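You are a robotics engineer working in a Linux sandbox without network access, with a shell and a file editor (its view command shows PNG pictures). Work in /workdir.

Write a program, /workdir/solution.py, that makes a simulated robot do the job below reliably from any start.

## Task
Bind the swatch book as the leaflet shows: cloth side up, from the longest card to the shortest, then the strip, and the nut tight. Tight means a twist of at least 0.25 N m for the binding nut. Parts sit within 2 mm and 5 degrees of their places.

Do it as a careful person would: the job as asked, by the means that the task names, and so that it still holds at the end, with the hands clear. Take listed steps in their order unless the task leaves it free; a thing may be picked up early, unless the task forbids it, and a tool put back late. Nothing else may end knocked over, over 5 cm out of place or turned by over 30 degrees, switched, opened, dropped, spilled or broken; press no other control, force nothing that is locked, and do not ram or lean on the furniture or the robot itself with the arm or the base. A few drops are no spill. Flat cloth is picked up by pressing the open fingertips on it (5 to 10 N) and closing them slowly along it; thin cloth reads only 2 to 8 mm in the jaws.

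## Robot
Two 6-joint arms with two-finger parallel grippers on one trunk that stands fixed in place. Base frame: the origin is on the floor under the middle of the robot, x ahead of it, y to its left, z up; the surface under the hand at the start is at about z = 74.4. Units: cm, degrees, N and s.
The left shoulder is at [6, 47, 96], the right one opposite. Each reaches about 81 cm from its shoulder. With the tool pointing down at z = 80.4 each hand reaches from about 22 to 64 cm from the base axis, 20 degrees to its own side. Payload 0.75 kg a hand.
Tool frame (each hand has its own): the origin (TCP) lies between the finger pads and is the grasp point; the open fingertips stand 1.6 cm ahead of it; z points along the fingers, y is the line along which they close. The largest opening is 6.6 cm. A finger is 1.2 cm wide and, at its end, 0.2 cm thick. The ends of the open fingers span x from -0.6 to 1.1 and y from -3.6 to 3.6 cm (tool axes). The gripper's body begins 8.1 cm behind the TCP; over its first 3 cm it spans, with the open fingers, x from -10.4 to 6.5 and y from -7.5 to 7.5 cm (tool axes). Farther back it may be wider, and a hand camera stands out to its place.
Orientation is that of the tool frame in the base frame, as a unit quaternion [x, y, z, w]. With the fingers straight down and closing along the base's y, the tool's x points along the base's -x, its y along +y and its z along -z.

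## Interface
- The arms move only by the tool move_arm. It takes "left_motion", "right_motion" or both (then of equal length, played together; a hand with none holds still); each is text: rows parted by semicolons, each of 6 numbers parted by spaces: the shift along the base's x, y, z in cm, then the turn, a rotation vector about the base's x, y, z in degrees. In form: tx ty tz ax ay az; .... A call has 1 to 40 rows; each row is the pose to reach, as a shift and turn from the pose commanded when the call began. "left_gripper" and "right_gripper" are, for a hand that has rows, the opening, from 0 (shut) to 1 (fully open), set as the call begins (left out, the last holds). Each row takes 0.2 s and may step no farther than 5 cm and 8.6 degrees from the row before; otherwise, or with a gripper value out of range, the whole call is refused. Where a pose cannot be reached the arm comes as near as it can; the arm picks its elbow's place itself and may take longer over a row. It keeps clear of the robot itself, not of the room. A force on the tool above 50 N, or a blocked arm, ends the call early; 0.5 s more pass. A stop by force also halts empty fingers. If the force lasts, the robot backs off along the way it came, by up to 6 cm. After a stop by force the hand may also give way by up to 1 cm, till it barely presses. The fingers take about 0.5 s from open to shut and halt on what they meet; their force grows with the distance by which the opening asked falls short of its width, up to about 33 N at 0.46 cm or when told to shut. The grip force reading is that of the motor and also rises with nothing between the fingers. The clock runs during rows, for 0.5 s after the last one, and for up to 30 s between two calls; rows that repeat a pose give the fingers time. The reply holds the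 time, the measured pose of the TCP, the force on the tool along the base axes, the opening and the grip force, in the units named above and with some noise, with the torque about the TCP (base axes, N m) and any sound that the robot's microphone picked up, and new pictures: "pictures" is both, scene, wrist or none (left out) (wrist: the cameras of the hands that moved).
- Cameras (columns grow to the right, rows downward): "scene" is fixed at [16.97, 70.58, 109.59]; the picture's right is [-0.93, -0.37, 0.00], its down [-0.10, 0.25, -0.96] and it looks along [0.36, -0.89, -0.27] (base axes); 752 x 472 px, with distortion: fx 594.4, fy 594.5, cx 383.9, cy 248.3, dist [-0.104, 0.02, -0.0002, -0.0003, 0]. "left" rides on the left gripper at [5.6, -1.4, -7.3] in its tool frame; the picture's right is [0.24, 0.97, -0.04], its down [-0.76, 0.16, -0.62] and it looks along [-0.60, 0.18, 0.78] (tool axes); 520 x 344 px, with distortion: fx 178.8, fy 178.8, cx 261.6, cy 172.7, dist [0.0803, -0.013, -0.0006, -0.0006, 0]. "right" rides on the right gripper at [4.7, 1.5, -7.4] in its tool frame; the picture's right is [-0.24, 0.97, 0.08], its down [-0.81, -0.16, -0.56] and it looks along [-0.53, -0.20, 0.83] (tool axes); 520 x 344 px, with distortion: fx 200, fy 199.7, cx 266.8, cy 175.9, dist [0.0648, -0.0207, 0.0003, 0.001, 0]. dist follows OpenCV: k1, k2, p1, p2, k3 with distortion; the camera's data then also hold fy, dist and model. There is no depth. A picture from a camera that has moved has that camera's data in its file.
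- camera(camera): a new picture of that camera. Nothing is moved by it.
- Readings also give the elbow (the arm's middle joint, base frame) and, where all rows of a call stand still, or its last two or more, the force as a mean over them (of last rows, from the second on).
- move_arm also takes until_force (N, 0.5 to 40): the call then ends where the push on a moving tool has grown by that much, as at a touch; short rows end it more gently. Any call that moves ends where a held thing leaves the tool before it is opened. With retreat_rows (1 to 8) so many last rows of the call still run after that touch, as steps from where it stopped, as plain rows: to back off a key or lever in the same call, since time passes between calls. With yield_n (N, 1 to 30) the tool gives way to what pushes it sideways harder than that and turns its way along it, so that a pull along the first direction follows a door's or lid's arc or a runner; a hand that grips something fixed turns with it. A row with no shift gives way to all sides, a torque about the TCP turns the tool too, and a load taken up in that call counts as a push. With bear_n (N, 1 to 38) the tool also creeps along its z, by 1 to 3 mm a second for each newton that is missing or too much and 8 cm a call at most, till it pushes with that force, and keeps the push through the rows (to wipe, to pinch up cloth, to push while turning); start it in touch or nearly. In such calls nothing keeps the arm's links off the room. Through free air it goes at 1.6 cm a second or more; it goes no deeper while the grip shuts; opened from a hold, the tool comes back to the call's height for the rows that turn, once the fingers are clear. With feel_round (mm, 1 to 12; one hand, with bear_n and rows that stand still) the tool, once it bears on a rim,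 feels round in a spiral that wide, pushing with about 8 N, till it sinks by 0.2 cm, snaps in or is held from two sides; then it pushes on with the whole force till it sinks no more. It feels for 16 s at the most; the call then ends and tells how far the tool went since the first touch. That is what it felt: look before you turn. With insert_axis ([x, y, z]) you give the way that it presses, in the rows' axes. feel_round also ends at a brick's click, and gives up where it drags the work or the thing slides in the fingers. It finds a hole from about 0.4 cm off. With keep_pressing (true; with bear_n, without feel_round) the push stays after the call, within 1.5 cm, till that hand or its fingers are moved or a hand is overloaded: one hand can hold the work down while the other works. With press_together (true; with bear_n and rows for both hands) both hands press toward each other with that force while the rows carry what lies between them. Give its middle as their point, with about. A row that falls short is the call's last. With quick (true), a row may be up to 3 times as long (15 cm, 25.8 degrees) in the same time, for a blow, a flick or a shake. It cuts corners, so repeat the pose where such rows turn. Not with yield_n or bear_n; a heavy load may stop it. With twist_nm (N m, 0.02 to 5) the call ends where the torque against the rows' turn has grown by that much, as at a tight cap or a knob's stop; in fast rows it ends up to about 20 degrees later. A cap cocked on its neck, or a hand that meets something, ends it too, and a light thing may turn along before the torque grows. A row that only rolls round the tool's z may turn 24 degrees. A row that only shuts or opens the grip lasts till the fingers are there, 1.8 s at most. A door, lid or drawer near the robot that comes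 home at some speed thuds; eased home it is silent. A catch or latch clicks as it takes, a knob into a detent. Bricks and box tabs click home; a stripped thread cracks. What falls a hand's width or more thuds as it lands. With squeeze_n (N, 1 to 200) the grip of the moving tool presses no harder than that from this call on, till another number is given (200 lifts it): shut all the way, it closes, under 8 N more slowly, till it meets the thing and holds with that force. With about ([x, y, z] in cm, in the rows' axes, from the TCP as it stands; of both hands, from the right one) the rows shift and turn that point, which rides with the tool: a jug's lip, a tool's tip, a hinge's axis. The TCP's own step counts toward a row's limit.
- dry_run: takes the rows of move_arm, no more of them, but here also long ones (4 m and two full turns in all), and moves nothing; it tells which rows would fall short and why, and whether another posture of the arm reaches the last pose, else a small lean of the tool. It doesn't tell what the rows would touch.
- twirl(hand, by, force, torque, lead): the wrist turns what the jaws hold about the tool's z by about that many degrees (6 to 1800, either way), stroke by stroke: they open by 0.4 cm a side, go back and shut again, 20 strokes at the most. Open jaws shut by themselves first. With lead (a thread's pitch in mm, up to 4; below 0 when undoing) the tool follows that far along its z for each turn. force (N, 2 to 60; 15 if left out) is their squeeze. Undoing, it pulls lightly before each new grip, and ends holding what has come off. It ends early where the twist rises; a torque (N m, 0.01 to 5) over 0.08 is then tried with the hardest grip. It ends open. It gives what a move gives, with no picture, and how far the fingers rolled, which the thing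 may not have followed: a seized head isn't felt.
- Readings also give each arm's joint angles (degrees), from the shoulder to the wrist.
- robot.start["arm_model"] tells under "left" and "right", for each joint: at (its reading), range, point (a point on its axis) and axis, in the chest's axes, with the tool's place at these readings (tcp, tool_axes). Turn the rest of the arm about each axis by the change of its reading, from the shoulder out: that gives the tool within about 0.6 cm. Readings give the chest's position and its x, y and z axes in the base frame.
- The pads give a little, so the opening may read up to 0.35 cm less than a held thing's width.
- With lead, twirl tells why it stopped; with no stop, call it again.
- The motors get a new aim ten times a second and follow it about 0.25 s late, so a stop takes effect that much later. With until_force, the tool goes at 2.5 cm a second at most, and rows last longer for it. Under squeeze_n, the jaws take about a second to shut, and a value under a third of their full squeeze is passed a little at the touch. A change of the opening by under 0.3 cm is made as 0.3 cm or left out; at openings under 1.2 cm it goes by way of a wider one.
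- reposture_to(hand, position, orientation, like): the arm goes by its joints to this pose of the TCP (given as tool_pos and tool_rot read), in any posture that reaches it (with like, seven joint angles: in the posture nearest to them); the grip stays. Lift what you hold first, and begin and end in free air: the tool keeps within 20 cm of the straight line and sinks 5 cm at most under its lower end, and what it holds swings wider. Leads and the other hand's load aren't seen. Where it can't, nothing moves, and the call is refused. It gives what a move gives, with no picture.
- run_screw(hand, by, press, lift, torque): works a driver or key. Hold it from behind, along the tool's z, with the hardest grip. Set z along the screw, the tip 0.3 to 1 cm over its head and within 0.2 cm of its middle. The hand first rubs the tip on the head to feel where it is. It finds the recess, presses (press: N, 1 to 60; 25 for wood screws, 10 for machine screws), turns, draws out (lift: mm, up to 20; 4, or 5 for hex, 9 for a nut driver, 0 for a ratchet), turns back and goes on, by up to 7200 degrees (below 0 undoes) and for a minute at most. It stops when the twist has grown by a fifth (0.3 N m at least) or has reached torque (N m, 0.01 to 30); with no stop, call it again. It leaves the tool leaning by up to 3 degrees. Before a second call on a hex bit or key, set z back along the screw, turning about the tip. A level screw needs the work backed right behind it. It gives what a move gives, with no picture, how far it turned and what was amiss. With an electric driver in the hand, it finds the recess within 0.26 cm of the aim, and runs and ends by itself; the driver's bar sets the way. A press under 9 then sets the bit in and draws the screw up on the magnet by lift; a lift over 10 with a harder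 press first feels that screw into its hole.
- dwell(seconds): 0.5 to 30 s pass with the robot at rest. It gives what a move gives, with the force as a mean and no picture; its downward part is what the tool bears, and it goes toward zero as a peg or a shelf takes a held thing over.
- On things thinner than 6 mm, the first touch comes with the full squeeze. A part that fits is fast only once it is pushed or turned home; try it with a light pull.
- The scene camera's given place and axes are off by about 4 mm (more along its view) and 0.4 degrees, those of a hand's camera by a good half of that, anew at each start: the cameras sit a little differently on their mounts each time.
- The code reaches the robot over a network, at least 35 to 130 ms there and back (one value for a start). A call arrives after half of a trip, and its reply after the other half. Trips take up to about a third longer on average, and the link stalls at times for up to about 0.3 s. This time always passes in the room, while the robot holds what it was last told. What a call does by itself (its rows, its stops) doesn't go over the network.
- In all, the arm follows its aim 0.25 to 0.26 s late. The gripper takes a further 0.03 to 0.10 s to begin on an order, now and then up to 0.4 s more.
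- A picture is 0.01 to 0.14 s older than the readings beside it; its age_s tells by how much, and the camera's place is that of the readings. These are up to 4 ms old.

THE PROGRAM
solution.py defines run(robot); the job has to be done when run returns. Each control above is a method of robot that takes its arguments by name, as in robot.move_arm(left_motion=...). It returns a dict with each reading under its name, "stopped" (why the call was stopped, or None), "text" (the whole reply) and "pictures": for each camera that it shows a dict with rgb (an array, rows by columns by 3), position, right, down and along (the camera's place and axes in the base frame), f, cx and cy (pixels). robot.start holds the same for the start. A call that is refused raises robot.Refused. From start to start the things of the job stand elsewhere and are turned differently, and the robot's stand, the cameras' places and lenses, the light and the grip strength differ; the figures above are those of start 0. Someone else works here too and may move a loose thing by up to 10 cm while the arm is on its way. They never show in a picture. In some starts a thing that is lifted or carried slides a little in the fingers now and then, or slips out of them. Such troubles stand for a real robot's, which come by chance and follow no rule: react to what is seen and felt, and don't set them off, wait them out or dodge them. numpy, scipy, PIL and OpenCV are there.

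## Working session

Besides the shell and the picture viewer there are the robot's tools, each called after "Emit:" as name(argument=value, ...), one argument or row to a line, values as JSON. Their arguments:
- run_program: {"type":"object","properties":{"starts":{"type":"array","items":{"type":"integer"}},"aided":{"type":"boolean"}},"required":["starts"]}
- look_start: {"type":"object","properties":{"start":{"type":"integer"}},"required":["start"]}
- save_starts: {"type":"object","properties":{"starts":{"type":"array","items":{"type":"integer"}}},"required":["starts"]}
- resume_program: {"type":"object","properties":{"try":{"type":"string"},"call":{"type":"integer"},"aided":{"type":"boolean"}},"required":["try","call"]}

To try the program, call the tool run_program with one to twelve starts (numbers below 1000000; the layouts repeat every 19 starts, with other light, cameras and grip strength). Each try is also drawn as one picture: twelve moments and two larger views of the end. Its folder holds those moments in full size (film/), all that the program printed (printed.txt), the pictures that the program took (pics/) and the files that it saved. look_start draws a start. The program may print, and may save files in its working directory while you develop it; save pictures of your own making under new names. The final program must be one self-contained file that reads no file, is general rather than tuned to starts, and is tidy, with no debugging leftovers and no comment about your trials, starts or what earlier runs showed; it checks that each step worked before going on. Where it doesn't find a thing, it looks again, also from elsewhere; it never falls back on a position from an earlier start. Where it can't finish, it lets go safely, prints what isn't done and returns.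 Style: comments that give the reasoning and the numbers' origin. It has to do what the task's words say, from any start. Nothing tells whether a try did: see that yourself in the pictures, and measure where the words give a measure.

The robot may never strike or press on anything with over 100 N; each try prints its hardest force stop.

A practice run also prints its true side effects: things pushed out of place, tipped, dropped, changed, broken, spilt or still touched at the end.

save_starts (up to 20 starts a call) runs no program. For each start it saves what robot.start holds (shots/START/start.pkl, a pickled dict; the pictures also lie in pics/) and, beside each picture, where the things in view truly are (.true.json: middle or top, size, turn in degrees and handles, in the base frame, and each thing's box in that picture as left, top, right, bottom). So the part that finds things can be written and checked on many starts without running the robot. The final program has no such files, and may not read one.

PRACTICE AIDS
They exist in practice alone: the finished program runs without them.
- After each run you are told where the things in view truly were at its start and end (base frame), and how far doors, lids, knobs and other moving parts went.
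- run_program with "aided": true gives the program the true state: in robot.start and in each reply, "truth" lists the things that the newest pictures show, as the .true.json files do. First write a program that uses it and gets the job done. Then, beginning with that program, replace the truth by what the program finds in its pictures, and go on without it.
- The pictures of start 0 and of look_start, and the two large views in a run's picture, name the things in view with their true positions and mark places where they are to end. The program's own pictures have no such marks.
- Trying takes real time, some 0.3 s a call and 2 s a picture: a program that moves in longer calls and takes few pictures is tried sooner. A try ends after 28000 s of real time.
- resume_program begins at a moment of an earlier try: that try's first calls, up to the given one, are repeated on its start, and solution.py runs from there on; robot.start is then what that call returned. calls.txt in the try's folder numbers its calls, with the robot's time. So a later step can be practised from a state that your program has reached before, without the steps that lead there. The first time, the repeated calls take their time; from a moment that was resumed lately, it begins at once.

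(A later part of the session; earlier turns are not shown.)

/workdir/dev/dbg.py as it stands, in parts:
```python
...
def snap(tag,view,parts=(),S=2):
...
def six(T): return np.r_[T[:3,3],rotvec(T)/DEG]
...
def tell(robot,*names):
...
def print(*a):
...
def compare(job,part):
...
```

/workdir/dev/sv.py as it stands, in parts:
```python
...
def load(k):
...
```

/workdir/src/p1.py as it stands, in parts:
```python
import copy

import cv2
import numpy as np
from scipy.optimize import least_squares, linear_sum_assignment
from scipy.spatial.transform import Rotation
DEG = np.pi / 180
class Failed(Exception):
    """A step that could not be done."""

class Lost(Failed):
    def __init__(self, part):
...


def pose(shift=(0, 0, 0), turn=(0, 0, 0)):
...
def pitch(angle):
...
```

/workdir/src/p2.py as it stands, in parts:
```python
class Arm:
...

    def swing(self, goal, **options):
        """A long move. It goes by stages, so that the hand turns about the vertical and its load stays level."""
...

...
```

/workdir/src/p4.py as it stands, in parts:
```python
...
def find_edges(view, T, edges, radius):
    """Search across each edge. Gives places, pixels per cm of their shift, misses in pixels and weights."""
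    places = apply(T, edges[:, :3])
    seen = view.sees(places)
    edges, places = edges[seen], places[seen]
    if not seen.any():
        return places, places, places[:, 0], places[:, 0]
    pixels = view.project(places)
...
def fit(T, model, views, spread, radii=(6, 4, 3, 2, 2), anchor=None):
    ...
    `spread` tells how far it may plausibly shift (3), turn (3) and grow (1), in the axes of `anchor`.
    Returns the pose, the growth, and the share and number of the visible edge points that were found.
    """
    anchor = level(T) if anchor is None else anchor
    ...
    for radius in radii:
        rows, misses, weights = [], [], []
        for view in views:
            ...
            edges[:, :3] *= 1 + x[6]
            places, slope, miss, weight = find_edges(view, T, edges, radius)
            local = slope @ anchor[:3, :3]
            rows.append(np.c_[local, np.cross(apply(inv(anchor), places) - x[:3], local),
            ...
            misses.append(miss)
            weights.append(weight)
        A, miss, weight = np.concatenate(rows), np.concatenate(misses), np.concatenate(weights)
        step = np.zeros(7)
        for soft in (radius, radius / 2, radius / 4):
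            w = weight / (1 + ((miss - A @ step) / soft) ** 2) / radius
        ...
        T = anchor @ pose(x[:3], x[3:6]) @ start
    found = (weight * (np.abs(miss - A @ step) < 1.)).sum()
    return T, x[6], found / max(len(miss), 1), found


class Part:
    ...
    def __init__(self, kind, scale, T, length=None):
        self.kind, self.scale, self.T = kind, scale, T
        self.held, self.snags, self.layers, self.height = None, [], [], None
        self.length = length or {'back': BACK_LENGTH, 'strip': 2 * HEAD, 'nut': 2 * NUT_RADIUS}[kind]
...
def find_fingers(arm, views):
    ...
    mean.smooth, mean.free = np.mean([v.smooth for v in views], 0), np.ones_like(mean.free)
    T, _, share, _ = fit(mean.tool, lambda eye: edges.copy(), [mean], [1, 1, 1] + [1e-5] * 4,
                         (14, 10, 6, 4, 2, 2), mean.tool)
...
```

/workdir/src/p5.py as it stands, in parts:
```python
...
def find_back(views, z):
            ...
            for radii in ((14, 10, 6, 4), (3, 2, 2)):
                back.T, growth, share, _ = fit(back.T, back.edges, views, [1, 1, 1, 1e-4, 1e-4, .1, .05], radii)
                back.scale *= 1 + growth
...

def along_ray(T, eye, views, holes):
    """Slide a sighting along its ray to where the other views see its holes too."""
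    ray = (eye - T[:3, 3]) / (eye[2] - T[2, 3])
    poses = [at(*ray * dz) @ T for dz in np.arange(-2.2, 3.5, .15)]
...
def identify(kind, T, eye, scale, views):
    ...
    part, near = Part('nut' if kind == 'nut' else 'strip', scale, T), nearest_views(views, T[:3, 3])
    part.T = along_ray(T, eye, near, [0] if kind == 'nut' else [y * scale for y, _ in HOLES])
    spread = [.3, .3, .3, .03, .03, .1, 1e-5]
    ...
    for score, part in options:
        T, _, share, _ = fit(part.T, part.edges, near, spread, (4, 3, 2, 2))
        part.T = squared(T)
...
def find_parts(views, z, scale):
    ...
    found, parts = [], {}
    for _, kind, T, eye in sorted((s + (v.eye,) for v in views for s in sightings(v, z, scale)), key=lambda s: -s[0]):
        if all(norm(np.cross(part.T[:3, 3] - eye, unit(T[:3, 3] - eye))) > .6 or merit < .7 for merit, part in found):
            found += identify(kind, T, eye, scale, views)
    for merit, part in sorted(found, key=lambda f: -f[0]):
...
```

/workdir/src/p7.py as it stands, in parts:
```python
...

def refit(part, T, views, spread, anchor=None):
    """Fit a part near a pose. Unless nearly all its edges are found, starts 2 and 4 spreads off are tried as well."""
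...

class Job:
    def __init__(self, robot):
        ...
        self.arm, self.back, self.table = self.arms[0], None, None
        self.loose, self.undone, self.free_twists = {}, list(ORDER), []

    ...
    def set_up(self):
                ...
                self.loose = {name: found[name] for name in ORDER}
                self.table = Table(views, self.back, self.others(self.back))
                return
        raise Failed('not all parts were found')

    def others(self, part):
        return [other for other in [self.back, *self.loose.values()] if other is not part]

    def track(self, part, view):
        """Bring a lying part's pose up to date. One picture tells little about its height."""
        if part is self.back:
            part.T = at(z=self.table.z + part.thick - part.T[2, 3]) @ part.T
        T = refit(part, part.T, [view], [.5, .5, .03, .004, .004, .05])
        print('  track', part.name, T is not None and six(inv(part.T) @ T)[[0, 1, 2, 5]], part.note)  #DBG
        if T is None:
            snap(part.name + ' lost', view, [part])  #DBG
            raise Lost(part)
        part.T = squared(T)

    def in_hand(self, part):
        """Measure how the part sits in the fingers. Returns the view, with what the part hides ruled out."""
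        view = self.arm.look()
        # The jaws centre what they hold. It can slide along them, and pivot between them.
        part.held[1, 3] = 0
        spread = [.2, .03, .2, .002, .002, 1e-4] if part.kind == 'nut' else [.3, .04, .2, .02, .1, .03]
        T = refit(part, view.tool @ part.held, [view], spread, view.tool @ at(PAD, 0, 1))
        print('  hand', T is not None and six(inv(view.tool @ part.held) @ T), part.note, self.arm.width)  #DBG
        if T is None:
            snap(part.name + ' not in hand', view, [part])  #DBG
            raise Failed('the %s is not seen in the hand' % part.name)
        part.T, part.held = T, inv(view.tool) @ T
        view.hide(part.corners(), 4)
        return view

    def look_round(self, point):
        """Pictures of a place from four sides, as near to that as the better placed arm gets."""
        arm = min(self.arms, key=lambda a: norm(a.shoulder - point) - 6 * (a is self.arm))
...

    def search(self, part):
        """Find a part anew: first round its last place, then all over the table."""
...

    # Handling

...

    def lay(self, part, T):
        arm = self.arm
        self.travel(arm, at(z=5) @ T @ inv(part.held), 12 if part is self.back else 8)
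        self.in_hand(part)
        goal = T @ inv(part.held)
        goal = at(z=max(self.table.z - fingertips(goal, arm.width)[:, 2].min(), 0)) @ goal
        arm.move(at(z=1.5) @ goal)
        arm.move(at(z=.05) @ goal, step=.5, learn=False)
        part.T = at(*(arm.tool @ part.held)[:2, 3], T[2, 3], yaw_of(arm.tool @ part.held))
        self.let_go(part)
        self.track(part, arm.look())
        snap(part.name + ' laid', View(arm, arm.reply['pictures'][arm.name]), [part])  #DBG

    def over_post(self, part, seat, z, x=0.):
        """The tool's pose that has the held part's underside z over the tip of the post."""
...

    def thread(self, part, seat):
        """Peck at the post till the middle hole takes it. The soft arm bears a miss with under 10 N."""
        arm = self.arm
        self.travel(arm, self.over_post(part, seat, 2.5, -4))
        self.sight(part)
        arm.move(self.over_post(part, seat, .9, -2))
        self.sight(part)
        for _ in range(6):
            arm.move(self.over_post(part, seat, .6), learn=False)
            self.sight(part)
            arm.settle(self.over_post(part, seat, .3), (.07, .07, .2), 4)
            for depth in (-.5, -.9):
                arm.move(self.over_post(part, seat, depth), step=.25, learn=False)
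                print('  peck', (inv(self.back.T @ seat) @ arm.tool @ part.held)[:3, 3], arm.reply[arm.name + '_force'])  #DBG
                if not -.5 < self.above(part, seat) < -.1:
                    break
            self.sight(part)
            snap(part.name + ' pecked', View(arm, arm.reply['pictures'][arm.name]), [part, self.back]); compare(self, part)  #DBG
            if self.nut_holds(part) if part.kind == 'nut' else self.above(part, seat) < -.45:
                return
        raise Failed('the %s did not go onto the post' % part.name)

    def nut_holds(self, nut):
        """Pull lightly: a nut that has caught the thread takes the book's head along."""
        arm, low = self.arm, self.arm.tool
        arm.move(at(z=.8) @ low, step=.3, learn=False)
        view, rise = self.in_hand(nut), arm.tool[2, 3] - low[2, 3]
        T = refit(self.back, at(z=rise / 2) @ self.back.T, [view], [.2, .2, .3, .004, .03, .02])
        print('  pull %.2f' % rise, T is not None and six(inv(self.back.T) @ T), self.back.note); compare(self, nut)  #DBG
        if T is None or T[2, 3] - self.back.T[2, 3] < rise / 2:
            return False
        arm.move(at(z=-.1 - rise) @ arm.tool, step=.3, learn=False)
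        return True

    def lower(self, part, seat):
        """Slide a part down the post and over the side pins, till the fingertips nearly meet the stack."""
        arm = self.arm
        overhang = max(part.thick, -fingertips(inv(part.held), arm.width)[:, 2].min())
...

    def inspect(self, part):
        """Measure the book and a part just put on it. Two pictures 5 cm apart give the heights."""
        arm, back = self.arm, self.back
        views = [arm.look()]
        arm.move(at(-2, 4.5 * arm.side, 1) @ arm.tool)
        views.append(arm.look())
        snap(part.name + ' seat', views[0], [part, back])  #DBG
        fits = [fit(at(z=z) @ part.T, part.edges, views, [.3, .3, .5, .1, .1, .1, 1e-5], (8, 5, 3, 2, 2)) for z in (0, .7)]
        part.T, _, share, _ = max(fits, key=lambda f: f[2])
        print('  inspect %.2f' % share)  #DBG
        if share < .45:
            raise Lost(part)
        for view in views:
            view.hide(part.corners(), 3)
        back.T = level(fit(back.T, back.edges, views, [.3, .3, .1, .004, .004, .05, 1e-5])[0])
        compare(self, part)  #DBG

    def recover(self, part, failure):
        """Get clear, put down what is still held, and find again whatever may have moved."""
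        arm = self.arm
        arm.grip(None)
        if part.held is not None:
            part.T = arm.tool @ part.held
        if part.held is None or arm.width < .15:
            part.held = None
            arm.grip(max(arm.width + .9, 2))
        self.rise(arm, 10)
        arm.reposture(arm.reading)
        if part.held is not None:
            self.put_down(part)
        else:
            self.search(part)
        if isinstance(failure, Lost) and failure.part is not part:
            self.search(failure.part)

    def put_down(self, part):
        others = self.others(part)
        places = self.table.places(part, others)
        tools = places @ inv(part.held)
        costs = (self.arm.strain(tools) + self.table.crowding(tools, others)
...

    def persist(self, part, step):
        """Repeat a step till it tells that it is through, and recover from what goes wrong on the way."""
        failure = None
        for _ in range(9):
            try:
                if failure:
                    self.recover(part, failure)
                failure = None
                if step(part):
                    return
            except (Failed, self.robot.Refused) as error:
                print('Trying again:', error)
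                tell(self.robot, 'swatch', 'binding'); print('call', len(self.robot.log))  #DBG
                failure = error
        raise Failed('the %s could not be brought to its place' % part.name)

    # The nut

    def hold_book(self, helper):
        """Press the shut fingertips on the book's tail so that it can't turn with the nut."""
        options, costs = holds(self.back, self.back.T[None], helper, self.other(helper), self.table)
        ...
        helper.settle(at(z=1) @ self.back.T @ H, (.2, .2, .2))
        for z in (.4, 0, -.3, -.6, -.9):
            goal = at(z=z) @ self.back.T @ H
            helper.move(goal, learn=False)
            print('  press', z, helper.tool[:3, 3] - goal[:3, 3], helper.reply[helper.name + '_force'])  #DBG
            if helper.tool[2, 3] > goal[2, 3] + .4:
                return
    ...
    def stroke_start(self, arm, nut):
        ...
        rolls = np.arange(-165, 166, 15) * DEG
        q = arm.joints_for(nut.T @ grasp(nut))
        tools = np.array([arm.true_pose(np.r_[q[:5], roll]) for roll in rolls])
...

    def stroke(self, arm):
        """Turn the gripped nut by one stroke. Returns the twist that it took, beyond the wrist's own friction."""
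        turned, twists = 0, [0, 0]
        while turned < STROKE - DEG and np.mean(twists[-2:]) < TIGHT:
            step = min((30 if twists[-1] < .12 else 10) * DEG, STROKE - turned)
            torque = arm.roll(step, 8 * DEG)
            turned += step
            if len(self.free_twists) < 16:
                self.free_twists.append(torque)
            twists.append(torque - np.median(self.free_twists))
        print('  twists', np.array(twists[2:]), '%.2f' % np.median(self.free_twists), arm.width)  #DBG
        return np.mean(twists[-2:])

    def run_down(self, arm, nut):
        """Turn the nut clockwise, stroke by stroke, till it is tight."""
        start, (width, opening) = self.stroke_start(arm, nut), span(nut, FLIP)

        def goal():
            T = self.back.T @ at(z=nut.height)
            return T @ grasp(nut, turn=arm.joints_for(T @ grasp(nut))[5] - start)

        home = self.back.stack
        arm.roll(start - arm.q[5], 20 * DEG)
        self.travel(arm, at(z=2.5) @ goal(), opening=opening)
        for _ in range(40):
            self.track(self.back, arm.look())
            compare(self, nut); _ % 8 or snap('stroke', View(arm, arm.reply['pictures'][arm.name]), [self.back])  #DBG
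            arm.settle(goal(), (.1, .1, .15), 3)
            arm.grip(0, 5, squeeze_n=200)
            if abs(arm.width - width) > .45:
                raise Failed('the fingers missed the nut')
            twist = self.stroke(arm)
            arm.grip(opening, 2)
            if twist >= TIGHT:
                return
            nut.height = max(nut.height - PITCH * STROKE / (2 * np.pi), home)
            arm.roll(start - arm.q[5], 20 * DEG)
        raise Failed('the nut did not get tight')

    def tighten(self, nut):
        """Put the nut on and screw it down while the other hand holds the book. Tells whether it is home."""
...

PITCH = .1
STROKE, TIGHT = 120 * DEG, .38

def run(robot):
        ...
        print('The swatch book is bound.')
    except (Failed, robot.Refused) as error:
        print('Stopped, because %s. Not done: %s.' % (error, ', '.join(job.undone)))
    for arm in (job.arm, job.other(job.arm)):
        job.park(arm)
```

```bash
cd /workdir && cat > dev/lg2.py <<'EOF'
import pickle,sys,glob,numpy as np
np.set_printoptions(precision=1,suppress=True,linewidth=200)
L=pickle.load(open(glob.glob(f'/workdir/runs/{sys.argv[1]}*/log.pkl')[0],'rb'))
f=lambda v:' '.join('%.1f'%x for x in v)
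for i in range(int(sys.argv[2]),min(int(sys.argv[3]),len(L))):
    n,kw,r=L[i]; h='left' if 'left_motion' in kw or kw.get('hand')=='left' else 'right'
    print(i,h[0],*['| %s r%.0f F %s w%.2f'%(f(r[a+'_tool_pos']),r[a+'_joint angles'][-1],' '.join('%.0f'%x for x in r[a+'_force']),r[a+'_gripper_width']) for a in ('left','right')],(r['stopped'] or '')[:30],*[(t['name'][-4:],f(t['centre']),t['yaw'],t['tilt']) for t in r.get('truth',[]) if r['pictures'] and any(k in t['name'] for k in sys.argv[4:])])
EOF
python dev/lg2.py 026_start0 528 558 'binding nut' back; echo; python dev/lg2.py 026_start3 637 650 'binding nut' back; echo;  python dev/lg2.py 026_start7 645 662 'binding nut' back; grep -B6 "Trying again: stopped" runs/026_start7/log.txt | head -8; ls runs/026_start0/d*.jpg | wc -l
```

```text
528 r | 23.9 33.7 96.2 r35 F 5 -5 2 w6.60 | 37.8 -5.3 85.9 r152 F 9 13 -0 w3.38  ('back', '47.1 -1.4 76.6', 82.0, 0) (' nut', '39.6 -0.4 79.0', 56.0, 0)
529 r | 23.9 33.7 96.2 r35 F 4 -4 1 w6.60 | 55.0 -5.9 85.0 r108 F -17 -10 2 w0.00 
530 r | 23.9 33.7 96.2 r35 F 5 -3 1 w6.60 | 54.9 -5.6 81.4 r105 F 2 1 3 w0.00 
531 r | 23.9 33.7 96.2 r35 F 5 -4 0 w6.60 | 54.9 -5.6 81.4 r105 F 3 1 3 w0.00  ('back', '47.1 -1.4 76.6', 82.0, 0) (' nut', '39.6 -0.4 79.0', 56.0, 0)
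532 r | 23.9 33.7 96.2 r35 F 4 -4 1 w6.60 | 54.9 -5.8 78.1 r103 F -6 -4 3 w0.00 
533 r | 23.9 33.7 96.2 r35 F 4 -4 1 w6.60 | 54.8 -5.8 77.4 r103 F -10 -7 3 w0.00 
534 r | 23.9 33.7 96.2 r35 F 4 -4 1 w6.60 | 55.1 -5.5 77.5 r103 F -0 -0 3 w0.00 
535 l | 23.9 33.9 96.2 r15 F 3 -2 1 w6.60 | 55.1 -5.5 77.5 r103 F 4 2 1 w0.00 
536 l | 36.8 16.0 96.3 r15 F -6 7 -1 w3.81 | 55.1 -5.5 77.5 r103 F 4 3 2 w0.00 
537 l | 39.6 -0.5 83.8 r15 F -10 15 0 w3.81 | 55.1 -5.5 77.5 r103 F 4 2 2 w0.00 
538 l | 39.6 -0.6 82.6 r15 F 1 -0 3 w3.81 | 55.1 -5.5 77.5 r103 F 2 1 1 w0.00 
539 l | 39.6 -0.6 82.5 r15 F -4 6 2 w3.81 | 55.1 -5.5 77.5 r103 F 4 2 2 w0.00  ('back', '47.0 -1.4 76.6', 82.0, 0) (' nut', '39.6 -0.4 79.0', 56.0, 0)
540 l | 39.7 -0.5 80.0 r15 F 1 -2 4 w3.81 | 55.1 -5.5 77.5 r103 F 4 2 1 w0.00 
541 l | 39.8 -0.5 80.0 r15 F 11 -15 -4 w3.81 | 55.1 -5.5 77.5 r103 F 3 2 2 w0.00 
542 l | 39.7 -0.7 80.4 r15 F -2 2 -4 w3.81 | 55.1 -5.5 77.5 r103 F 4 2 1 w0.00 
543 l | 39.7 -0.7 80.8 r15 F -5 9 0 w2.45 | 55.1 -5.5 77.5 r103 F 4 3 1 w0.00 
544 l | 39.7 -0.8 80.6 r-15 F 9 -13 -1 w2.45 | 55.1 -5.5 77.5 r103 F 3 3 2 w0.00 
545 l | 39.6 -0.8 80.6 r-45 F 6 -8 1 w2.45 | 55.1 -5.5 77.5 r103 F 4 3 2 w0.00 
546 l | 39.6 -0.8 80.5 r-75 F 12 -17 0 w2.45 | 55.1 -5.5 77.5 r103 F 3 1 2 w0.00 
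547 l | 39.7 -0.8 80.7 r-104 F 2 -3 1 w2.45 | 55.1 -5.5 77.5 r103 F 3 2 2 w0.00 
548 l | 39.7 -0.8 80.7 r-105 F -3 3 -2 w3.84 | 55.1 -5.5 77.5 r103 F 4 2 2 w0.00 
549 l | 39.6 -0.7 80.4 r14 F 12 -16 -2 w3.84 | 55.1 -5.5 77.5 r103 F 4 2 2 w0.00 
550 l | 39.6 -0.7 80.4 r14 F 8 -10 -4 w3.84 | 55.1 -5.5 77.5 r103 F 4 2 2 w0.00  ('back', '47.4 -2.6 76.6', 75.0, 0) (' nut', '40.2 -0.6 79.0', -63.0, 0)
551 l | 39.6 -0.7 80.4 r14 F 8 -10 -3 w3.84 | 55.1 -5.5 77.5 r103 F 3 2 1 w0.00 
552 l | 39.6 -0.6 83.7 r14 F 1 -0 -4 w3.84 | 55.1 -5.5 77.5 r103 F 4 1 3 w0.00 
553 l | 36.8 15.8 96.4 r25 F 8 -7 1 w3.84 | 55.1 -5.5 77.5 r103 F 3 2 2 w0.00 
554 l | 23.7 33.5 96.3 r35 F 4 -4 1 w3.84 | 55.1 -5.5 77.5 r103 F 4 2 1 w0.00 
555 r | 23.6 33.5 96.2 r36 F 5 -3 1 w3.84 | 55.3 -5.6 84.5 r108 F 4 1 -6 w0.00 
556 r | 23.6 33.5 96.2 r36 F 5 -4 1 w3.84 | 39.0 -18.2 96.5 r73 F 11 6 0 w0.00 
557 r | 23.6 33.5 96.2 r36 F 5 -4 2 w3.84 | 23.4 -33.8 96.0 r37 F 6 3 2 w0.00 

637 r | 48.3 9.6 75.8 r85 F -7 4 5 w0.00 | 35.9 -3.6 78.1 r-45 F 2 0 -0 w3.87 
638 r | 48.3 9.6 75.8 r85 F -8 4 4 w0.00 | 35.7 -3.7 78.0 r-164 F -1 -1 0 w3.87 
639 r | 48.3 9.6 75.8 r85 F -8 4 4 w0.00 | 35.8 -3.6 78.0 r-165 F 1 1 -0 w3.87  ('back', '41.6 1.3 75.2', 131.0, 0) (' nut', '35.9 -3.7 77.4', 107.0, 0)
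640 r | 48.3 9.6 75.8 r85 F -7 4 5 w0.00 | 35.6 -4.2 78.3 r-166 F 7 11 -4 w3.87 
641 r | 48.3 9.6 75.8 r85 F -8 4 4 w0.00 | 35.6 -4.3 78.3 r-166 F 5 9 1 w2.49 
642 r | 48.3 9.6 75.8 r85 F -8 3 4 w0.00 | 35.7 -4.2 78.3 r-136 F 7 11 0 w2.49 
643 r | 48.3 9.6 75.7 r85 F -6 4 3 w0.00 | 35.7 -4.3 78.3 r-106 F 5 6 1 w2.49 
644 r | 48.3 9.6 75.7 r85 F -7 4 3 w0.00 | 35.7 -4.3 78.3 r-76 F -1 -1 -1 w2.49 
645 r | 48.3 9.6 75.7 r85 F -7 3 2 w0.00 | 35.7 -4.4 78.3 r-46 F -2 -2 -0 w2.49 
646 r | 48.3 9.6 75.7 r85 F -7 4 2 w0.00 | 35.7 -4.4 78.3 r-46 F 0 -0 -2 w3.87 
647 r | 48.3 9.6 75.7 r85 F -6 4 4 w0.00 | 35.7 -4.2 78.4 r-164 F 5 8 -3 w3.87 
648 r | 48.3 9.6 75.7 r85 F -6 4 4 w0.00 | 35.7 -4.2 78.4 r-164 F 3 6 -3 w3.87  ('back', '43.5 -4.2 75.2', 94.0, 0) (' nut', '35.9 -4.8 77.4', -12.0, 0)
649 r | 48.3 9.6 75.7 r85 F -6 3 3 w0.00 | 35.7 -4.2 78.4 r-164 F 4 7 -3 w3.87 

645 l | 30.8 0.5 78.9 r150 F 0 -0 2 w2.42 | 34.7 -15.9 75.8 r-85 F -3 1 11 w0.00 
646 l | 30.9 0.5 78.9 r121 F -2 3 0 w2.42 | 34.7 -15.9 75.8 r-85 F -2 -1 10 w0.00 
647 l | 30.9 0.4 78.9 r111 F -3 4 0 w2.46 | 34.7 -15.9 75.8 r-85 F -3 1 11 w0.00 
648 l | 30.9 0.5 78.9 r100 F 2 -2 1 w2.42 | 34.7 -15.9 75.8 r-85 F -2 0 10 w0.00 
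649 l | 30.9 0.3 78.9 r71 F 0 1 0 w2.44 | 34.7 -15.9 75.8 r-85 F -3 1 11 w0.00 
650 l | 30.7 0.4 78.9 r41 F -0 1 0 w2.42 | 34.7 -15.9 75.8 r-85 F -2 -1 10 w0.00 
651 l | 30.7 0.5 78.9 r31 F 1 -1 1 w2.39 | 34.7 -16.0 75.8 r-85 F -3 0 10 w0.00 
652 l | 30.7 0.6 78.9 r31 F -4 8 2 w3.80 | 34.7 -16.0 75.8 r-85 F -2 1 10 w0.00 
653 l | 30.7 0.5 78.9 r149 F 1 -1 2 w3.80 | 34.7 -16.0 75.8 r-85 F -2 1 10 w0.00 
654 l | 30.7 0.4 78.9 r149 F 2 -2 0 w3.80 | 34.7 -16.0 75.8 r-85 F -2 1 10 w0.00  ('back', '33.4 -7.3 75.6', 19.0, 0) (' nut', '31.0 -0.3 77.3', -106.0, 0)
655 l | 31.0 0.5 79.0 r150 F -7 11 3 w3.80 | 34.7 -16.0 75.8 r-85 F -2 1 11 w0.00 
656 l | 31.0 0.5 79.0 r150 F -6 11 2 w2.39 | 34.7 -16.0 75.8 r-85 F -2 1 10 w0.00 
657 l | 31.8 0.7 79.0 r121 F 2 0 2 w2.42 | 34.7 -16.0 75.8 r-85 F -2 1 10 w0.00 
658 l | 31.9 0.7 79.0 r91 F 2 -3 1 w2.42 | 34.7 -16.0 75.8 r-85 F -2 1 10 w0.00 
659 l | 31.5 0.4 79.0 r60 F 4 -7 -1 w0.00 | 34.6 -15.9 75.8 r-85 F -0 -1 2 w0.00 stopped in row 4 (left hand): 
660 l | 31.5 0.5 79.1 r60 F -0 -1 -0 w3.80 | 34.6 -15.9 75.8 r-85 F -0 -1 0 w0.00 
661 l | 31.4 0.6 83.3 r60 F 0 -1 -5 w3.80 | 34.6 -15.9 75.8 r-85 F -2 -1 1 w0.00 
 twists [ 0.01 -0.02 0.13 0.08 0.23] 0.10 2.42
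 track back [0.07 0.27 0.04 1.04] 0.62 124 /13 0.62
 true [0.01 0.05 4.25] seen [-4.92 -7.51 4.5 ] book [0.29 0.16 0.12]
 twists [0.32 0.23 0.01 0.05 0.03 0.19] 0.10 2.39
 track back [-0.13 -0.33 0.03 -1.11] 0.65 122 /13 0.65
 true [-0.06 -0.01 4.15] seen [-4.66 -7.28 4.5 ] book [0.32 0.11 0.11]
Trying again: stopped in row 4 (left hand): the held thing left the tool; the commanded pose is now the measured one
62
```

View /workdir/runs/026_start1/film.png

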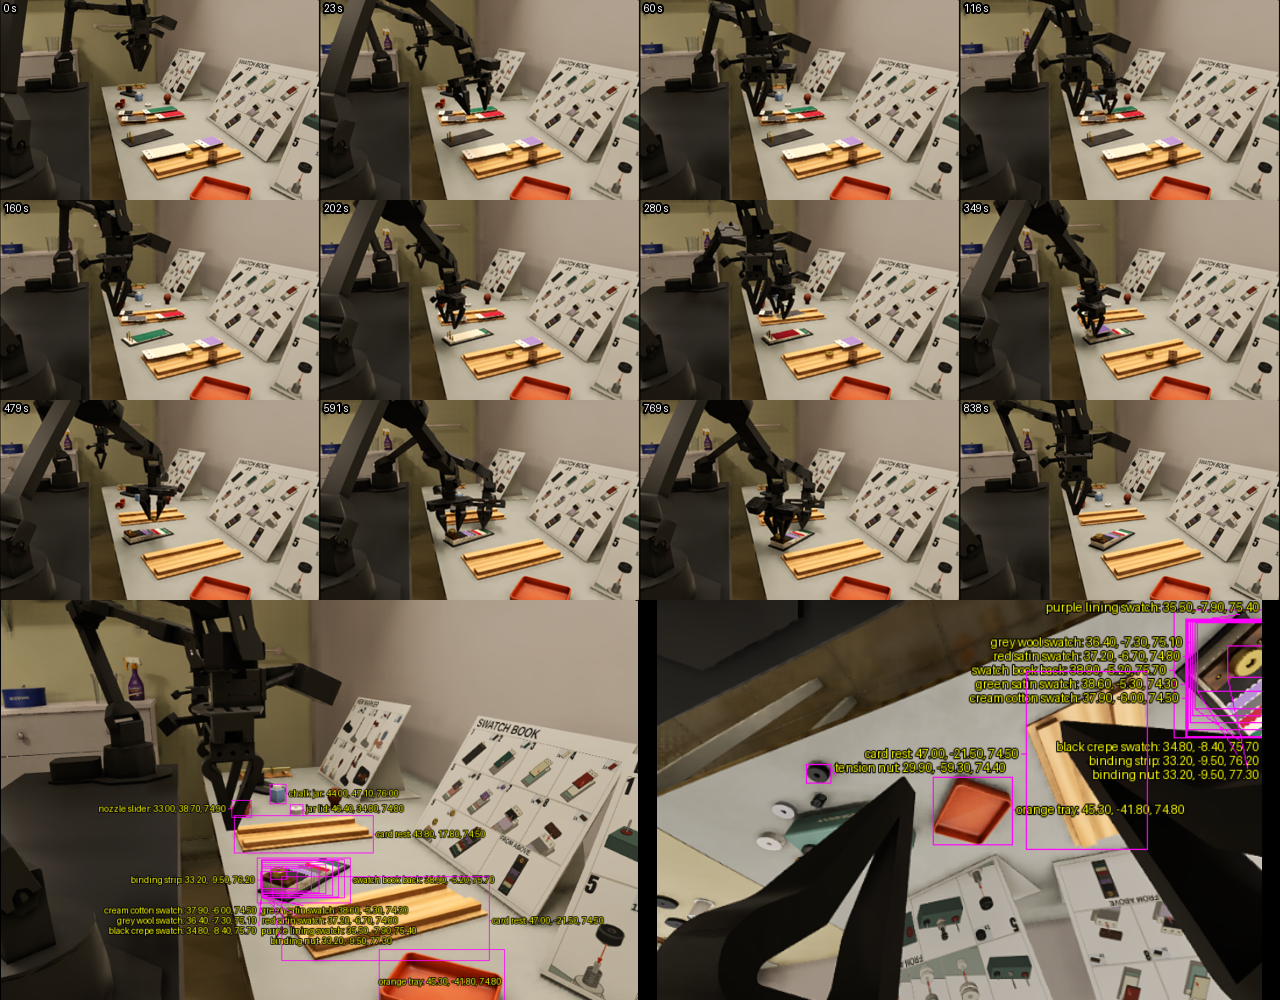

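```bash
cd /workdir && cp -r src v/src_026 && python - <<'EOF'
s=open('src/p4.py').read()
s=s.replace('''    places = apply(T, edges[:, :3])
    seen = view.sees(places)
    edges, places = edges[seen], places[seen]
    if not seen.any():
''','''    places = apply(T, edges[:, :3])
    if not len(edges):
''')
s=s.replace('''    Returns the pose, the growth, and the share and number of the visible edge points that were found.
''','''    Returns the pose, the growth, and the share of the visible edge points that were found.
''')
s=s.replace("rows, misses, weights = [], [], []","rows, misses, weights, crosswise = [], [], [], []")
s=s.replace('''            places, slope, miss, weight = find_edges(view, T, edges, radius)
''','''            edges = edges[view.sees(apply(T, edges[:, :3]))]
            places, slope, miss, weight = find_edges(view, T, edges, radius)
''')
s=s.replace('''            weights.append(weight)
        A, miss, weight = np.concatenate(rows), np.concatenate(misses), np.concatenate(weights)
''','''            weights.append(weight)
            crosswise.append(np.abs(edges[:, 6]) > .7)
        A, miss, weight, cross = map(np.concatenate, (rows, misses, weights, crosswise))
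''')
s=s.replace('''    found = (weight * (np.abs(miss - A @ step) < 1.)).sum()
    return T, x[6], found / max(len(miss), 1), found
''','''    # A long part that has slid along itself still shows its sides, so its few cross edges count as much as they do.
    found = weight * (np.abs(miss - A @ step) < 1.)
    return T, x[6], np.sqrt(np.prod([(found[group].sum() + 1) / (group.sum() + 2) for group in (cross, ~cross)]))


def refit(part, T, views, spread, anchor=None):
    """Fit a part near a pose, and from 2 and 4 spreads off unless nearly all its edges are found at once.

    Returns the best pose and its share of edges. The nearest fit is given up only for a clearly better one.
    """
    anchor, fits = level(T) if anchor is None else anchor, []
    for off in [np.zeros(6)] + [k * step for k in (2, -2, 4, -4) for step in np.diag(spread) if step.sum() > .045]:
        start = anchor @ pose(off[:3], off[3:])
        radii = (8, 5, 3, 2, 2) if fits else (5, 3, 2, 2)
        fits.append(fit(start @ inv(anchor) @ T, part.edges, views, spread + [1e-5], radii, start)[::2])
        if fits[-1][1] > .8:
            break
    return max(fits, key=lambda f: f[1] + .06 * (f is fits[0]))
''')
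s=s.replace("T, _, share, _ = fit(mean.tool","T, _, share = fit(mean.tool")
s=s.replace("self.held, self.snags, self.layers, self.height = None, [], [], None","self.held, self.snags, self.layers, self.height, self.colour = None, [], [], None, None")
open('src/p4.py','w').write(s)

s=open('src/p5.py').read()
s=s.replace("back.T, growth, share, _ = fit(","back.T, growth, share = fit(").replace("T, _, share, _ = fit(part.T","T, _, share = fit(part.T")
s=s.replace('''def along_ray(T, eye, views, holes):
    """Slide a sighting along its ray to where the other views see its holes too."""
''','''def all_sightings(views, z, scale):
    """The sightings of all views, best first, as (kind, pose, eye)."""
    found = [(*sighting, view.eye) for view in views for sighting in sightings(view, z, scale)]
    return [sighting[1:] for sighting in sorted(found, key=lambda s: -s[0])]


def on_ray(P, T, eye):
    return norm(np.cross(P[:3, 3] - eye, unit(T[:3, 3] - eye))) < .6


def along_ray(part, T, eye, views):
    """Slide a sighting along its ray to where the other views see its holes too."""
    holes = [0] if part.kind == 'nut' else [y * part.scale for y, _ in HOLES]
''')
s=s.replace("part.T = along_ray(T, eye, near, [0] if kind == 'nut' else [y * scale for y, _ in HOLES])","part.T = along_ray(part, T, eye, near)")
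s=s.replace('''    for _, kind, T, eye in sorted((s + (v.eye,) for v in views for s in sightings(v, z, scale)), key=lambda s: -s[0]):
        if all(norm(np.cross(part.T[:3, 3] - eye, unit(T[:3, 3] - eye))) > .6 or merit < .7 for merit, part in found):
''','''    for kind, T, eye in all_sightings(views, z, scale):
        if not any(on_ray(part.T, T, eye) and merit > .7 for merit, part in found):
''')
s+='''

def find_again(part, views, z, guesses, others):
    """The pose of a part that was dropped or moved, or None. It may lie askew on something."""
    sighted = []
    for kind, T, eye in all_sightings(views, z, part.scale):
        if (kind == 'nut') == (part.kind == 'nut') and not any(on_ray(P, T, eye) for P in sighted + others):
            sighted.append(along_ray(part, T, eye, nearest_views(views, T[:3, 3])))
    turns = (0, np.pi) if part.kind == 'card' else (0,)
    tilts = [(0, 0), (0, .15), (0, -.15), (0, .3), (0, -.3), (.25, 0), (-.25, 0)]
    fits = []
    for T in guesses + [T @ at(yaw=turn) @ pose(turn=(*tilt, 0)) for T in sighted[:8] for turn in turns for tilt in tilts]:
        near = nearest_views(views, T[:3, 3], 4)
        if len(near) > 1:
            fits.append(fit(T, part.edges, near, [.3, .3, .3, .1, .1, .1, 1e-5], (8, 5, 3, 2, 2))[::2])
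    for T, share in sorted(fits, key=lambda f: -f[1]):
        part.share = share  #DBG
        if share > .5 and all(norm((T - P)[:3, 3]) > 1 for P in others):
            if part.kind != 'card' or CARD_LENGTHS[length_scores(T, part.scale, views).argmax()] == part.length:
                return squared(T)
    return None


def find_book(book, views):
    """The pose of the back with layers on it, or None. It is known by the row of their colours."""
    points = grid(MAP_LOW, MAP_HIGH, book.T[2, 3], 2)
    image = np.log(consensus(views, points + [0, 0, book.stack / 3]) + 20)
    parts = [book] + book.layers
    unlike = [np.minimum(norm(image - np.log(colour + 20)), 1) for colour in [TABLE_GREY] + [p.colour for p in parts]]
    marks = grid((book.tail - 1, -4.5), (book.head + 2, 5), 0, 1 / 1.8).reshape(-1, 3)
    tops = np.max([(i + 1) * (part.gap(marks, np.eye(4)) < 0) for i, part in enumerate(parts)], 0)
    yaws = np.arange(0, 360, 5) * DEG
    scores = np.array([1 - np.mean([shifted(unlike[top], 2 * p[:2]) for top, p in zip(tops, apply(at(yaw=yaw), marks))], 0)
                       for yaw in yaws])
    fits = [(None, FOUND)]
    for cell in peaks(scores.max(0), 3, .3)[:3]:
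        near = nearest_views(views, points[cell], 4)
        if near:
            fits.append(refit(book, at(*points[cell], yaws[scores.argmax(0)[cell]]), near, LYING))
            print('  book %.2f %.2f' % (scores.max(0)[cell], fits[-1][1]), six(fits[-1][0]))  #DBG
    return max(fits, key=lambda f: f[1])[0]


FOUND = .45
LYING = [.5, .5, .03, .004, .004, .05]
'''
open('src/p5.py','w').write(s)

s=open('src/p2.py').read()
s=s.replace('''    def swing(self''','''    def relax(self):
        """Take back the lead, so that friction holds every joint against the aim's noise."""
        self.send([self.forward(self.q + self.sag(self.q))])

    def swing(self''')
open('src/p2.py','w').write(s)

s=open('src/p1.py').read()
s=s.replace(", linear_sum_assignment","").replace('''class Lost(''','''class Hopeless(Exception):
    """A reason to give up."""


class Lost(''')
open('src/p1.py','w').write(s)

s=open('src/p7.py').read()
def between(a,b,new):
    global s
    i=s.index(a); j=s.index(b,i); s=s[:i]+new+s[j:]
between('def refit(','class Job:','')
s=s.replace('''                self.table = Table(views, self.back, self.others(self.back))
                return
        raise Failed(''','''                self.table = Table(views, self.back, self.others(self.back))
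                for part in self.others(None):
                    spots = [[x * part.tail, y * part.half, 0] for x in (.5, .7) for y in (-.3, .3)]
                    part.colour = np.median(consensus(views, apply(part.T, spots)), 0)
                return
        raise Hopeless(''')
between('    def track(','    def look_round(','''    def track(self, part, view):
        """Bring a lying part's pose up to date, unless it is hidden. One picture tells little about its height."""
        if part is self.back:
            part.T = at(z=self.table.z + part.thick - part.T[2, 3]) @ part.T
        if view.sees(apply(part.T, part.edges(apply(inv(part.T), view.eye))[:, :3])).mean() < .12:
            print('  hidden', part.name)  #DBG
            return
        T, share = refit(part, part.T, [view], LYING)
        print('  track', part.name, six(inv(part.T) @ T)[[0, 1, 2, 5]], '%.2f' % share)  #DBG
        if share < FOUND:
            snap(part.name + ' lost', view, [part])  #DBG
            raise Lost(part)
        part.T = squared(T)

    def in_hand(self, part):
        """Measure how the part sits in the fingers. Returns the view, with what the part hides ruled out."""
        view = self.arm.look()
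        spread = [.2, .1, .2, .002, .002, 1e-4] if part.kind == 'nut' else [.3, .1, .2, .02, .1, .03]
        T, share = refit(part, view.tool @ part.held, [view], spread, view.tool @ at(PAD, 0, 1))
        print('  hand', six(inv(view.tool @ part.held) @ T), '%.2f' % share, self.arm.width)  #DBG
        if share < FOUND:
            snap(part.name + ' not in hand', view, [part])  #DBG
            raise Failed('the %s is not seen in the hand' % part.name)
        part.T, part.held = T, inv(view.tool) @ T
        view.hide(part.corners(), 4)
        return view

''')
between('    def search(','    # Handling','''    def perches(self, part):
        """Poses of a part that has fallen onto the post: seated, or caught by the side pins with its tail down."""
        back = self.back
        gap = (POST_HEIGHT - CATCH if part.kind == 'nut' else PIN_HEIGHT) * back.scale - back.stack
        tilt = np.arctan(gap / part.tail) * (part.kind == 'card')
        seat = back.T @ at(z=back.stack + part.thick)
        return [seat] + [seat @ at(z=gap, yaw=yaw * DEG) @ pitch(tilt) for yaw in range(-60, 61, 10)]

    def search(self, part):
        """Find a part anew: first round its last place, then all over the table."""
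        views = []
        for shift in (None, 0, 3):
            views += self.look_round(part.T[:3, 3]) if shift is None else self.survey(shift)
            if part is not self.back:
                others = [other.T for other in self.loose.values() if other is not part]
                T = find_again(part, views, self.table.z + 1.5, [part.T] + self.perches(part), others)
            elif part.layers:
                T = find_book(part, views)
            else:
                found = find_back(views, self.table.z + part.thick)
                T = found.T if found else None
            print('search', part.name, shift, T is not None and six(T))  #DBG
            if T is not None:
                part.T = T
                snap(part.name + ' found', nearest_views(views, T[:3, 3])[0], [part])  #DBG
                return
        raise Hopeless('the %s is nowhere to be seen' % part.name)

''')
between('    def lay(','    def over_post(','''    def lay(self, part, T):
        """Put a held part down on the table. Unseen in the hand, it is taken to sit as it last did."""
        arm = self.arm
        self.travel(arm, at(z=5) @ T @ inv(part.held), 12 if part is self.back else 8)
        with suppress(Failed):
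            self.in_hand(part)
        goal = T @ inv(part.held)
        goal = at(z=max(self.table.z - fingertips(goal, arm.width)[:, 2].min(), 0)) @ goal
        arm.move(at(z=1.5) @ goal)
        arm.move(at(z=.05) @ goal, step=.5, learn=False)
        part.T = at(*(arm.tool @ part.held)[:2, 3], T[2, 3], yaw_of(arm.tool @ part.held))
        self.let_go(part)

''')
between('    def thread(','    def lower(','''    def thread(self, part, seat):
        """Peck at the post till the middle hole takes it. The soft arm bears a miss with under 10 N."""
        arm = self.arm
        self.travel(arm, self.over_post(part, seat, 2.5, -4))
        self.sight(part)
        for _ in range(6):
            arm.move(self.over_post(part, seat, .9, -2))
            self.sight(part)
            arm.move(self.over_post(part, seat, .7))
            arm.settle(self.over_post(part, seat, .3), (.07, .07, .2), 4)
            for depth in (-.5, -.9):
                arm.move(self.over_post(part, seat, depth), step=.25, learn=False)
                print('  peck', (inv(self.back.T @ seat) @ arm.tool @ part.held)[:3, 3], arm.reply[arm.name + '_force'])  #DBG
                if not -.5 < self.above(part, seat) < -.1:
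                    break
            self.sight(part)
            snap(part.name + ' pecked', View(arm, arm.reply['pictures'][arm.name]), [part, self.back]); compare(self, part)  #DBG
            if self.nut_holds(part) if part.kind == 'nut' else self.on_post(part) and self.above(part, seat) < -.45:
                return
            arm.move(at(z=.9 - self.above(part, seat)) @ arm.tool, learn=False)
        raise Failed('the %s did not go onto the post' % part.name)

    def nut_holds(self, nut):
        """Pull lightly: a nut that has caught the thread takes the book's head along."""
        arm, back, low = self.arm, self.back, self.arm.tool
        arm.move(at(z=1.2) @ low, step=.3, learn=False)
        view, rise = arm.look(), arm.tool[2, 3] - low[2, 3]
        view.hide(nut.corners(view.tool @ nut.held), 4)
        lifted = at(*(arm.tool - low)[:3, 3]) @ back.T @ pitch(rise / back.tail)
        T, share = max((refit(back, T, [view], [.2, .2, .2, .004, .02, .02]) for T in (back.T, lifted)), key=lambda f: f[1])
        print('  pull %.2f' % rise, six(inv(back.T) @ T), '%.2f' % share); compare(self, nut)  #DBG
        if T[2, 3] - back.T[2, 3] < rise / 2:
            return False
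        arm.move(at(z=-rise) @ arm.tool, step=.3, learn=False)
        return True

''')
between('    def inspect(','    def put_down(','''    def inspect(self, part):
        """Measure the book and a part just put on it. Two pictures 5 cm apart give the heights."""
        arm, back = self.arm, self.back
        views = [arm.look()]
        arm.move(at(-2, 4.5 * arm.side, 1) @ arm.tool)
        views.append(arm.look())
        tilt = .01 if part.kind == 'nut' else .1
        T, share = refit(part, part.T, views, [.3, .3, .3, tilt, tilt, tilt])
        print('  inspect %.2f' % share)  #DBG
        if share < FOUND:
            raise Lost(part)
        part.T = T
        for view in views:
            view.hide(part.corners(), 3)
        T, share = refit(back, back.T, views, [.3, .3, .1, .004, .004, .05])
        snap(part.name + ' seat', views[0], [part, back])  #DBG
        if share < FOUND:
            raise Lost(back)
        back.T = level(T)
        compare(self, part)  #DBG

    def get_clear(self, part):
        """Free the hand: what it holds is left on the post if it is over the tip, and else put on the table."""
        arm, back = self.arm, self.back
        arm.grip(None)
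        if part.held is not None:
            part.T = arm.tool @ part.held
            threaded = self.on_post(part) and self.above(part, seats(part, back)[0]) < -.2
            if threaded or arm.width < .15:
                part.held = None
        if part.held is None:
            arm.grip(max(arm.width + .9, 2))
        self.rise(arm, 10)
        for each in self.arms:
            each.reposture(each.reading)
        if part.held is not None:
            self.put_down(part)

''')
between('    def persist(','    # The nut','''    def persist(self, part, step):
        """Repeat a step till it tells that it is through. After a mishap, find again whatever may have moved."""
        doubtful = []
        for _ in range(12):
            try:
                if doubtful:
                    self.get_clear(part)
                while doubtful:
                    self.search(doubtful[-1])
                    doubtful.pop()
                if step(part):
                    return
            except (Failed, self.robot.Refused) as error:
                print('Trying again:', error)
                tell(self.robot, 'swatch', 'binding'); print('call', len(self.robot.log))  #DBG
                doubtful = list(dict.fromkeys([part, *doubtful, getattr(error, 'part', part)]))
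        self.get_clear(part)
        raise Hopeless('the %s could not be dealt with' % part.name)

''')
s=s.replace('''        for z in (.4, 0, -.3, -.6, -.9):
            goal = at(z=z) @ self.back.T @ H
            helper.move(goal, learn=False)
''','''        for z in (-.4, -.7, -1, -1.3):
            goal = at(z=z) @ self.back.T @ H
            helper.move(goal, step=.3, learn=False)
''').replace("if helper.tool[2, 3] > goal[2, 3] + .4:","if helper.tool[2, 3] > goal[2, 3] + .55:")
between('    def stroke(','PITCH = .1','''    def stroke(self, arm):
        """Turn the gripped nut by one stroke. Returns the greatest twist it took, beyond the wrist's own friction."""
        turned, twists, peak = 0, [0], 0
        while turned < STROKE - DEG and peak < FIRM:
            step = min((30 if twists[-1] < .12 else 10) * DEG, STROKE - turned)
            torque = arm.roll(step, 8 * DEG)
            turned += step
            if len(self.free_twists) < 16:
                self.free_twists.append(torque)
            twists.append(torque - np.median(self.free_twists))
            peak = max(peak, np.mean(twists[-2:]))
        print('  twists', np.array(twists[1:]), '%.2f' % np.median(self.free_twists), arm.width)  #DBG
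        return peak

    def run_down(self, arm, nut):
        """Turn the nut clockwise, stroke by stroke, till it is tight."""
        back, helper = self.back, self.other(arm)
        start, (width, opening) = self.stroke_start(arm, nut), span(nut, FLIP)

        def goal():
            T = back.T @ at(z=nut.height)
            return T @ grasp(nut, turn=arm.joints_for(T @ grasp(nut))[5] - start)

        arm.roll(start - arm.q[5], 20 * DEG)
        self.travel(arm, at(z=2.5) @ goal(), opening=opening)
        peaks = [0]
        for _ in range(40):
            view = arm.look()
            view.hide(np.r_[apply(helper.tool, HAND), fingertips(helper.tool, 0)], 3)
            self.track(back, view)
            nut.T = back.T @ at(z=nut.height); print('  off', apply(inv(goal()), arm.tool[:3, 3]), back.T[:2, 3]); _ % 8 or snap('stroke', view, [self.back])  #DBG
            # Strokes about one fixed axis centre the nut by themselves. A hand that followed it would walk the book away.
            if np.any(np.abs(apply(inv(goal()), arm.tool[:3, 3])) > (.45, .45, .25)):
                arm.settle(goal(), (.12, .12, .12), 4)
                arm.relax()
                print('  settled', apply(inv(goal()), arm.tool[:3, 3])); compare(self, nut)  #DBG
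            arm.grip(0, 5, squeeze_n=200)
            if abs(arm.width - width) > .45:
                raise Failed('the fingers missed the nut')
            peaks.append(self.stroke(arm))
            arm.grip(opening, 2)
            # Two firm strokes in a row prove it. Where the pads slip before that, five that were tight do.
            if min(peaks[-2:]) >= FIRM or min(peaks[-5:]) >= TIGHT:
                return
            nut.height = max(nut.height - PITCH * STROKE / (2 * np.pi), back.stack)
            arm.roll(start - arm.q[5], 20 * DEG)
        raise Failed('the nut did not get tight')

    def tighten(self, back):
        """Screw the nut down while the other hand holds the book. Tells whether it is seen to sit on the strip."""
        nut = back.layers[-1]
        arm = min(self.arms, key=lambda a: screwing_cost(back, back.T[None], a, self.other(a), self.table)[0])
        try:
            self.hold_book(self.other(arm))
            self.run_down(arm, nut)
        finally:
            arm.grip(span(nut, FLIP)[1])
            self.park(arm)
            self.use(arm)
        nut.T = back.T @ at(z=nut.height)
        self.travel(arm, at(z=5) @ nut.T @ grasp(nut, turn=yaw_of(inv(nut.T) @ self.parked(arm) @ FLIP)), opening=OPENING)
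        self.inspect(nut)
        print('  nut over strip %.2f' % (nut.T[2, 3] - back.T[2, 3] - back.stack))  #DBG
        return self.on_post(nut) and nut.T[2, 3] < back.T[2, 3] + back.stack + .4

    def run(self):
        self.set_up()
        back = self.back
        place = work_place(back, self.others(back), self.arms, self.table)
        if not np.allclose(place, back.T):
            self.persist(back, lambda _: self.shift_book(place))
        for name in ORDER:
            part = self.loose[name]
            self.persist(part, self.add)
            part.height = part.thick + ((POST_HEIGHT - CATCH) * back.scale if name == 'nut' else back.stack)
            back.layers.append(self.loose.pop(name))
            self.undone.remove(name)
        self.persist(back, self.tighten)


''')
s=s.replace("STROKE, TIGHT = 120 * DEG, .38","STROKE, TIGHT, FIRM = 120 * DEG, .25, .38\nCATCH = .45")
s=s.replace("q = arm.joints_for(nut.T @ grasp(nut))","q = arm.joints_for(self.back.T @ at(z=nut.height) @ grasp(nut))")
s=s.replace("self.loose, self.undone, self.free_twists = {}, list(ORDER), []","self.loose, self.undone, self.free_twists = {}, ORDER + ['tightening'], []")
s=s.replace('''    except (Failed, robot.Refused) as error:
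        print('Stopped''','''    except (Hopeless, Failed, robot.Refused) as error:
        print('Stopped''').replace('''    for arm in (job.arm, job.other(job.arm)):
        job.park(arm)''','''    for arm in (job.arm, job.other(job.arm)):
        with suppress(Failed, robot.Refused):
            job.park(arm)''')
open('src/p7.py','w').write(s)
s=open('src/p1.py').read()
s=s.replace("import copy\n","import copy\nfrom contextlib import suppress\n")
open('src/p1.py','w').write(s)
EOF
ls dev; grep -l "find_parts" dev/*.py
```

```text
a10.py
a11.py
a12.py
a13.py
a14.py
a15.py
a16.py
a17.py
a18.py
a19.py
a20.py
a21.py
a22.py
a23.py
a3.py
a5.py
a5b.py
a6.py
a7.py
a8.py
a9.py
an.py
b1.py
b2.py
b3.py
base0.py
dbg.py
e0.py
e1.py
e10.py
e11.py
e12.py
e13.py
e14.py
e15.py
e16.py
e2.py
e3.py
e4.py
e5.py
e6.py
e7.py
e8.py
e9.py
ev.py
kin0.py
lay.py
lg.py
lg2.py
m.py
mk.sh
mont.py
off.py
p6_old.py
plot.py
rec.py
res.py
rp.py
st014.py
sv.py
t1.py
t2.py
t2b.py
t3.py
two.sh
v0.py
dev/a17.py
dev/a18.py
```

```bash
cd /workdir && cat dev/a18.py; grep -c "find_again" src/p5.py src/p7.py; for s in 0 3 7; do grep -E "^(call|search|Trying)" runs/026_start$s/log.txt | cut -c1-60 | head -14 | tr '\n' ';'; echo; done
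```

```text
from sv import *
for k in range(int(sys.argv[1]),19,2):
    A,V,T,P=load(k); z=np.median(P[:,2]); t0=time.time()
    for a in A: balance_colours(a,[v for v in V if v.arm is a],z-2)
    f='/workdir/v/found_%d.pkl'%k
    if not os.path.exists(f):
        back=find_back(V,z-1.5); parts=find_parts(V,z,back.scale); parts['back']=back
        pickle.dump({n:(p.kind,p.scale,p.T,p.length) for n,p in parts.items()},open(f,'wb'))
        print(k,[(t.name,round(float(parts[t.name].merit),2)) if t.name in parts and norm(parts[t.name].T[:3,3]-t.T[:3,3])<.8 and (t.kind!='card' or parts[t.name].T[:3,0]@t.T[:3,0]>.99) else t.name+' WRONG' for t in T.values() if t.kind!='back'])
    back=Part(*pickle.load(open(f,'rb'))['back']); tz=back.T[2,3]-back.thick
    D=bare_table(V,tz); im=np.clip(consensus(V,grid(MAP_LOW,MAP_HIGH,tz,2)),0,255)
    im[D>0]=im[D>0]*[.8,.8,1.2]; im[D>2.5]=im[D>2.5]*[.8,1.4,.6]
    np.save('/workdir/v/bare_%d.npy'%k,D); np.save('/tmp/b%d.npy'%k,np.clip(im,0,255).astype(np.uint8)[::-1,::-1])
src/p5.py:1
src/p7.py:1
Trying again: stopped in row 6 (left hand): the held thing l;call 306;search card 5 None [59.21 26.74 74.46 0. 0. 10.37];Trying again: the card 5 is not where it was;call 330;search card 5 None [65.26 27.14 74.43 0. 0. 12.1 ];Trying again: the back is not where it was;call 558;search nut None [40.16 -0.61 79.56 0. 0. -0. ];search back None None;search back 0 None;search back 3 None;Trying again: the back is nowhere to be seen;call 664;
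Trying again: the back is not where it was;call 200;search back None None;search back 0 None;search back 3 None;Trying again: the back is nowhere to be seen;call 308;search card 3 None [ 40.01 36.96 73.15 0. 0. 173.42];Trying again: the back is not where it was;call 659;search nut None [36.06 -4.67 78.21 0. 0. 0. ];search back None None;search back 0 None;search back 3 None;
Trying again: stopped in row 4 (left hand): the held thing l;call 668;search nut None [29.45 -0.46 78.07 0. 0. -0. ];Trying again: the fingers did not get down beside the nut;call 693;search nut None [29.4 -0.57 78.06 0. 0. -0. ];Trying again: the back is not where it was;call 727;Trying again: the nut is not where it was;call 743;search nut None [40.89 0.11 78.04 0. 0. -0. ];Trying again: the back is not where it was;call 780;Trying again: the nut is not where it was;
```

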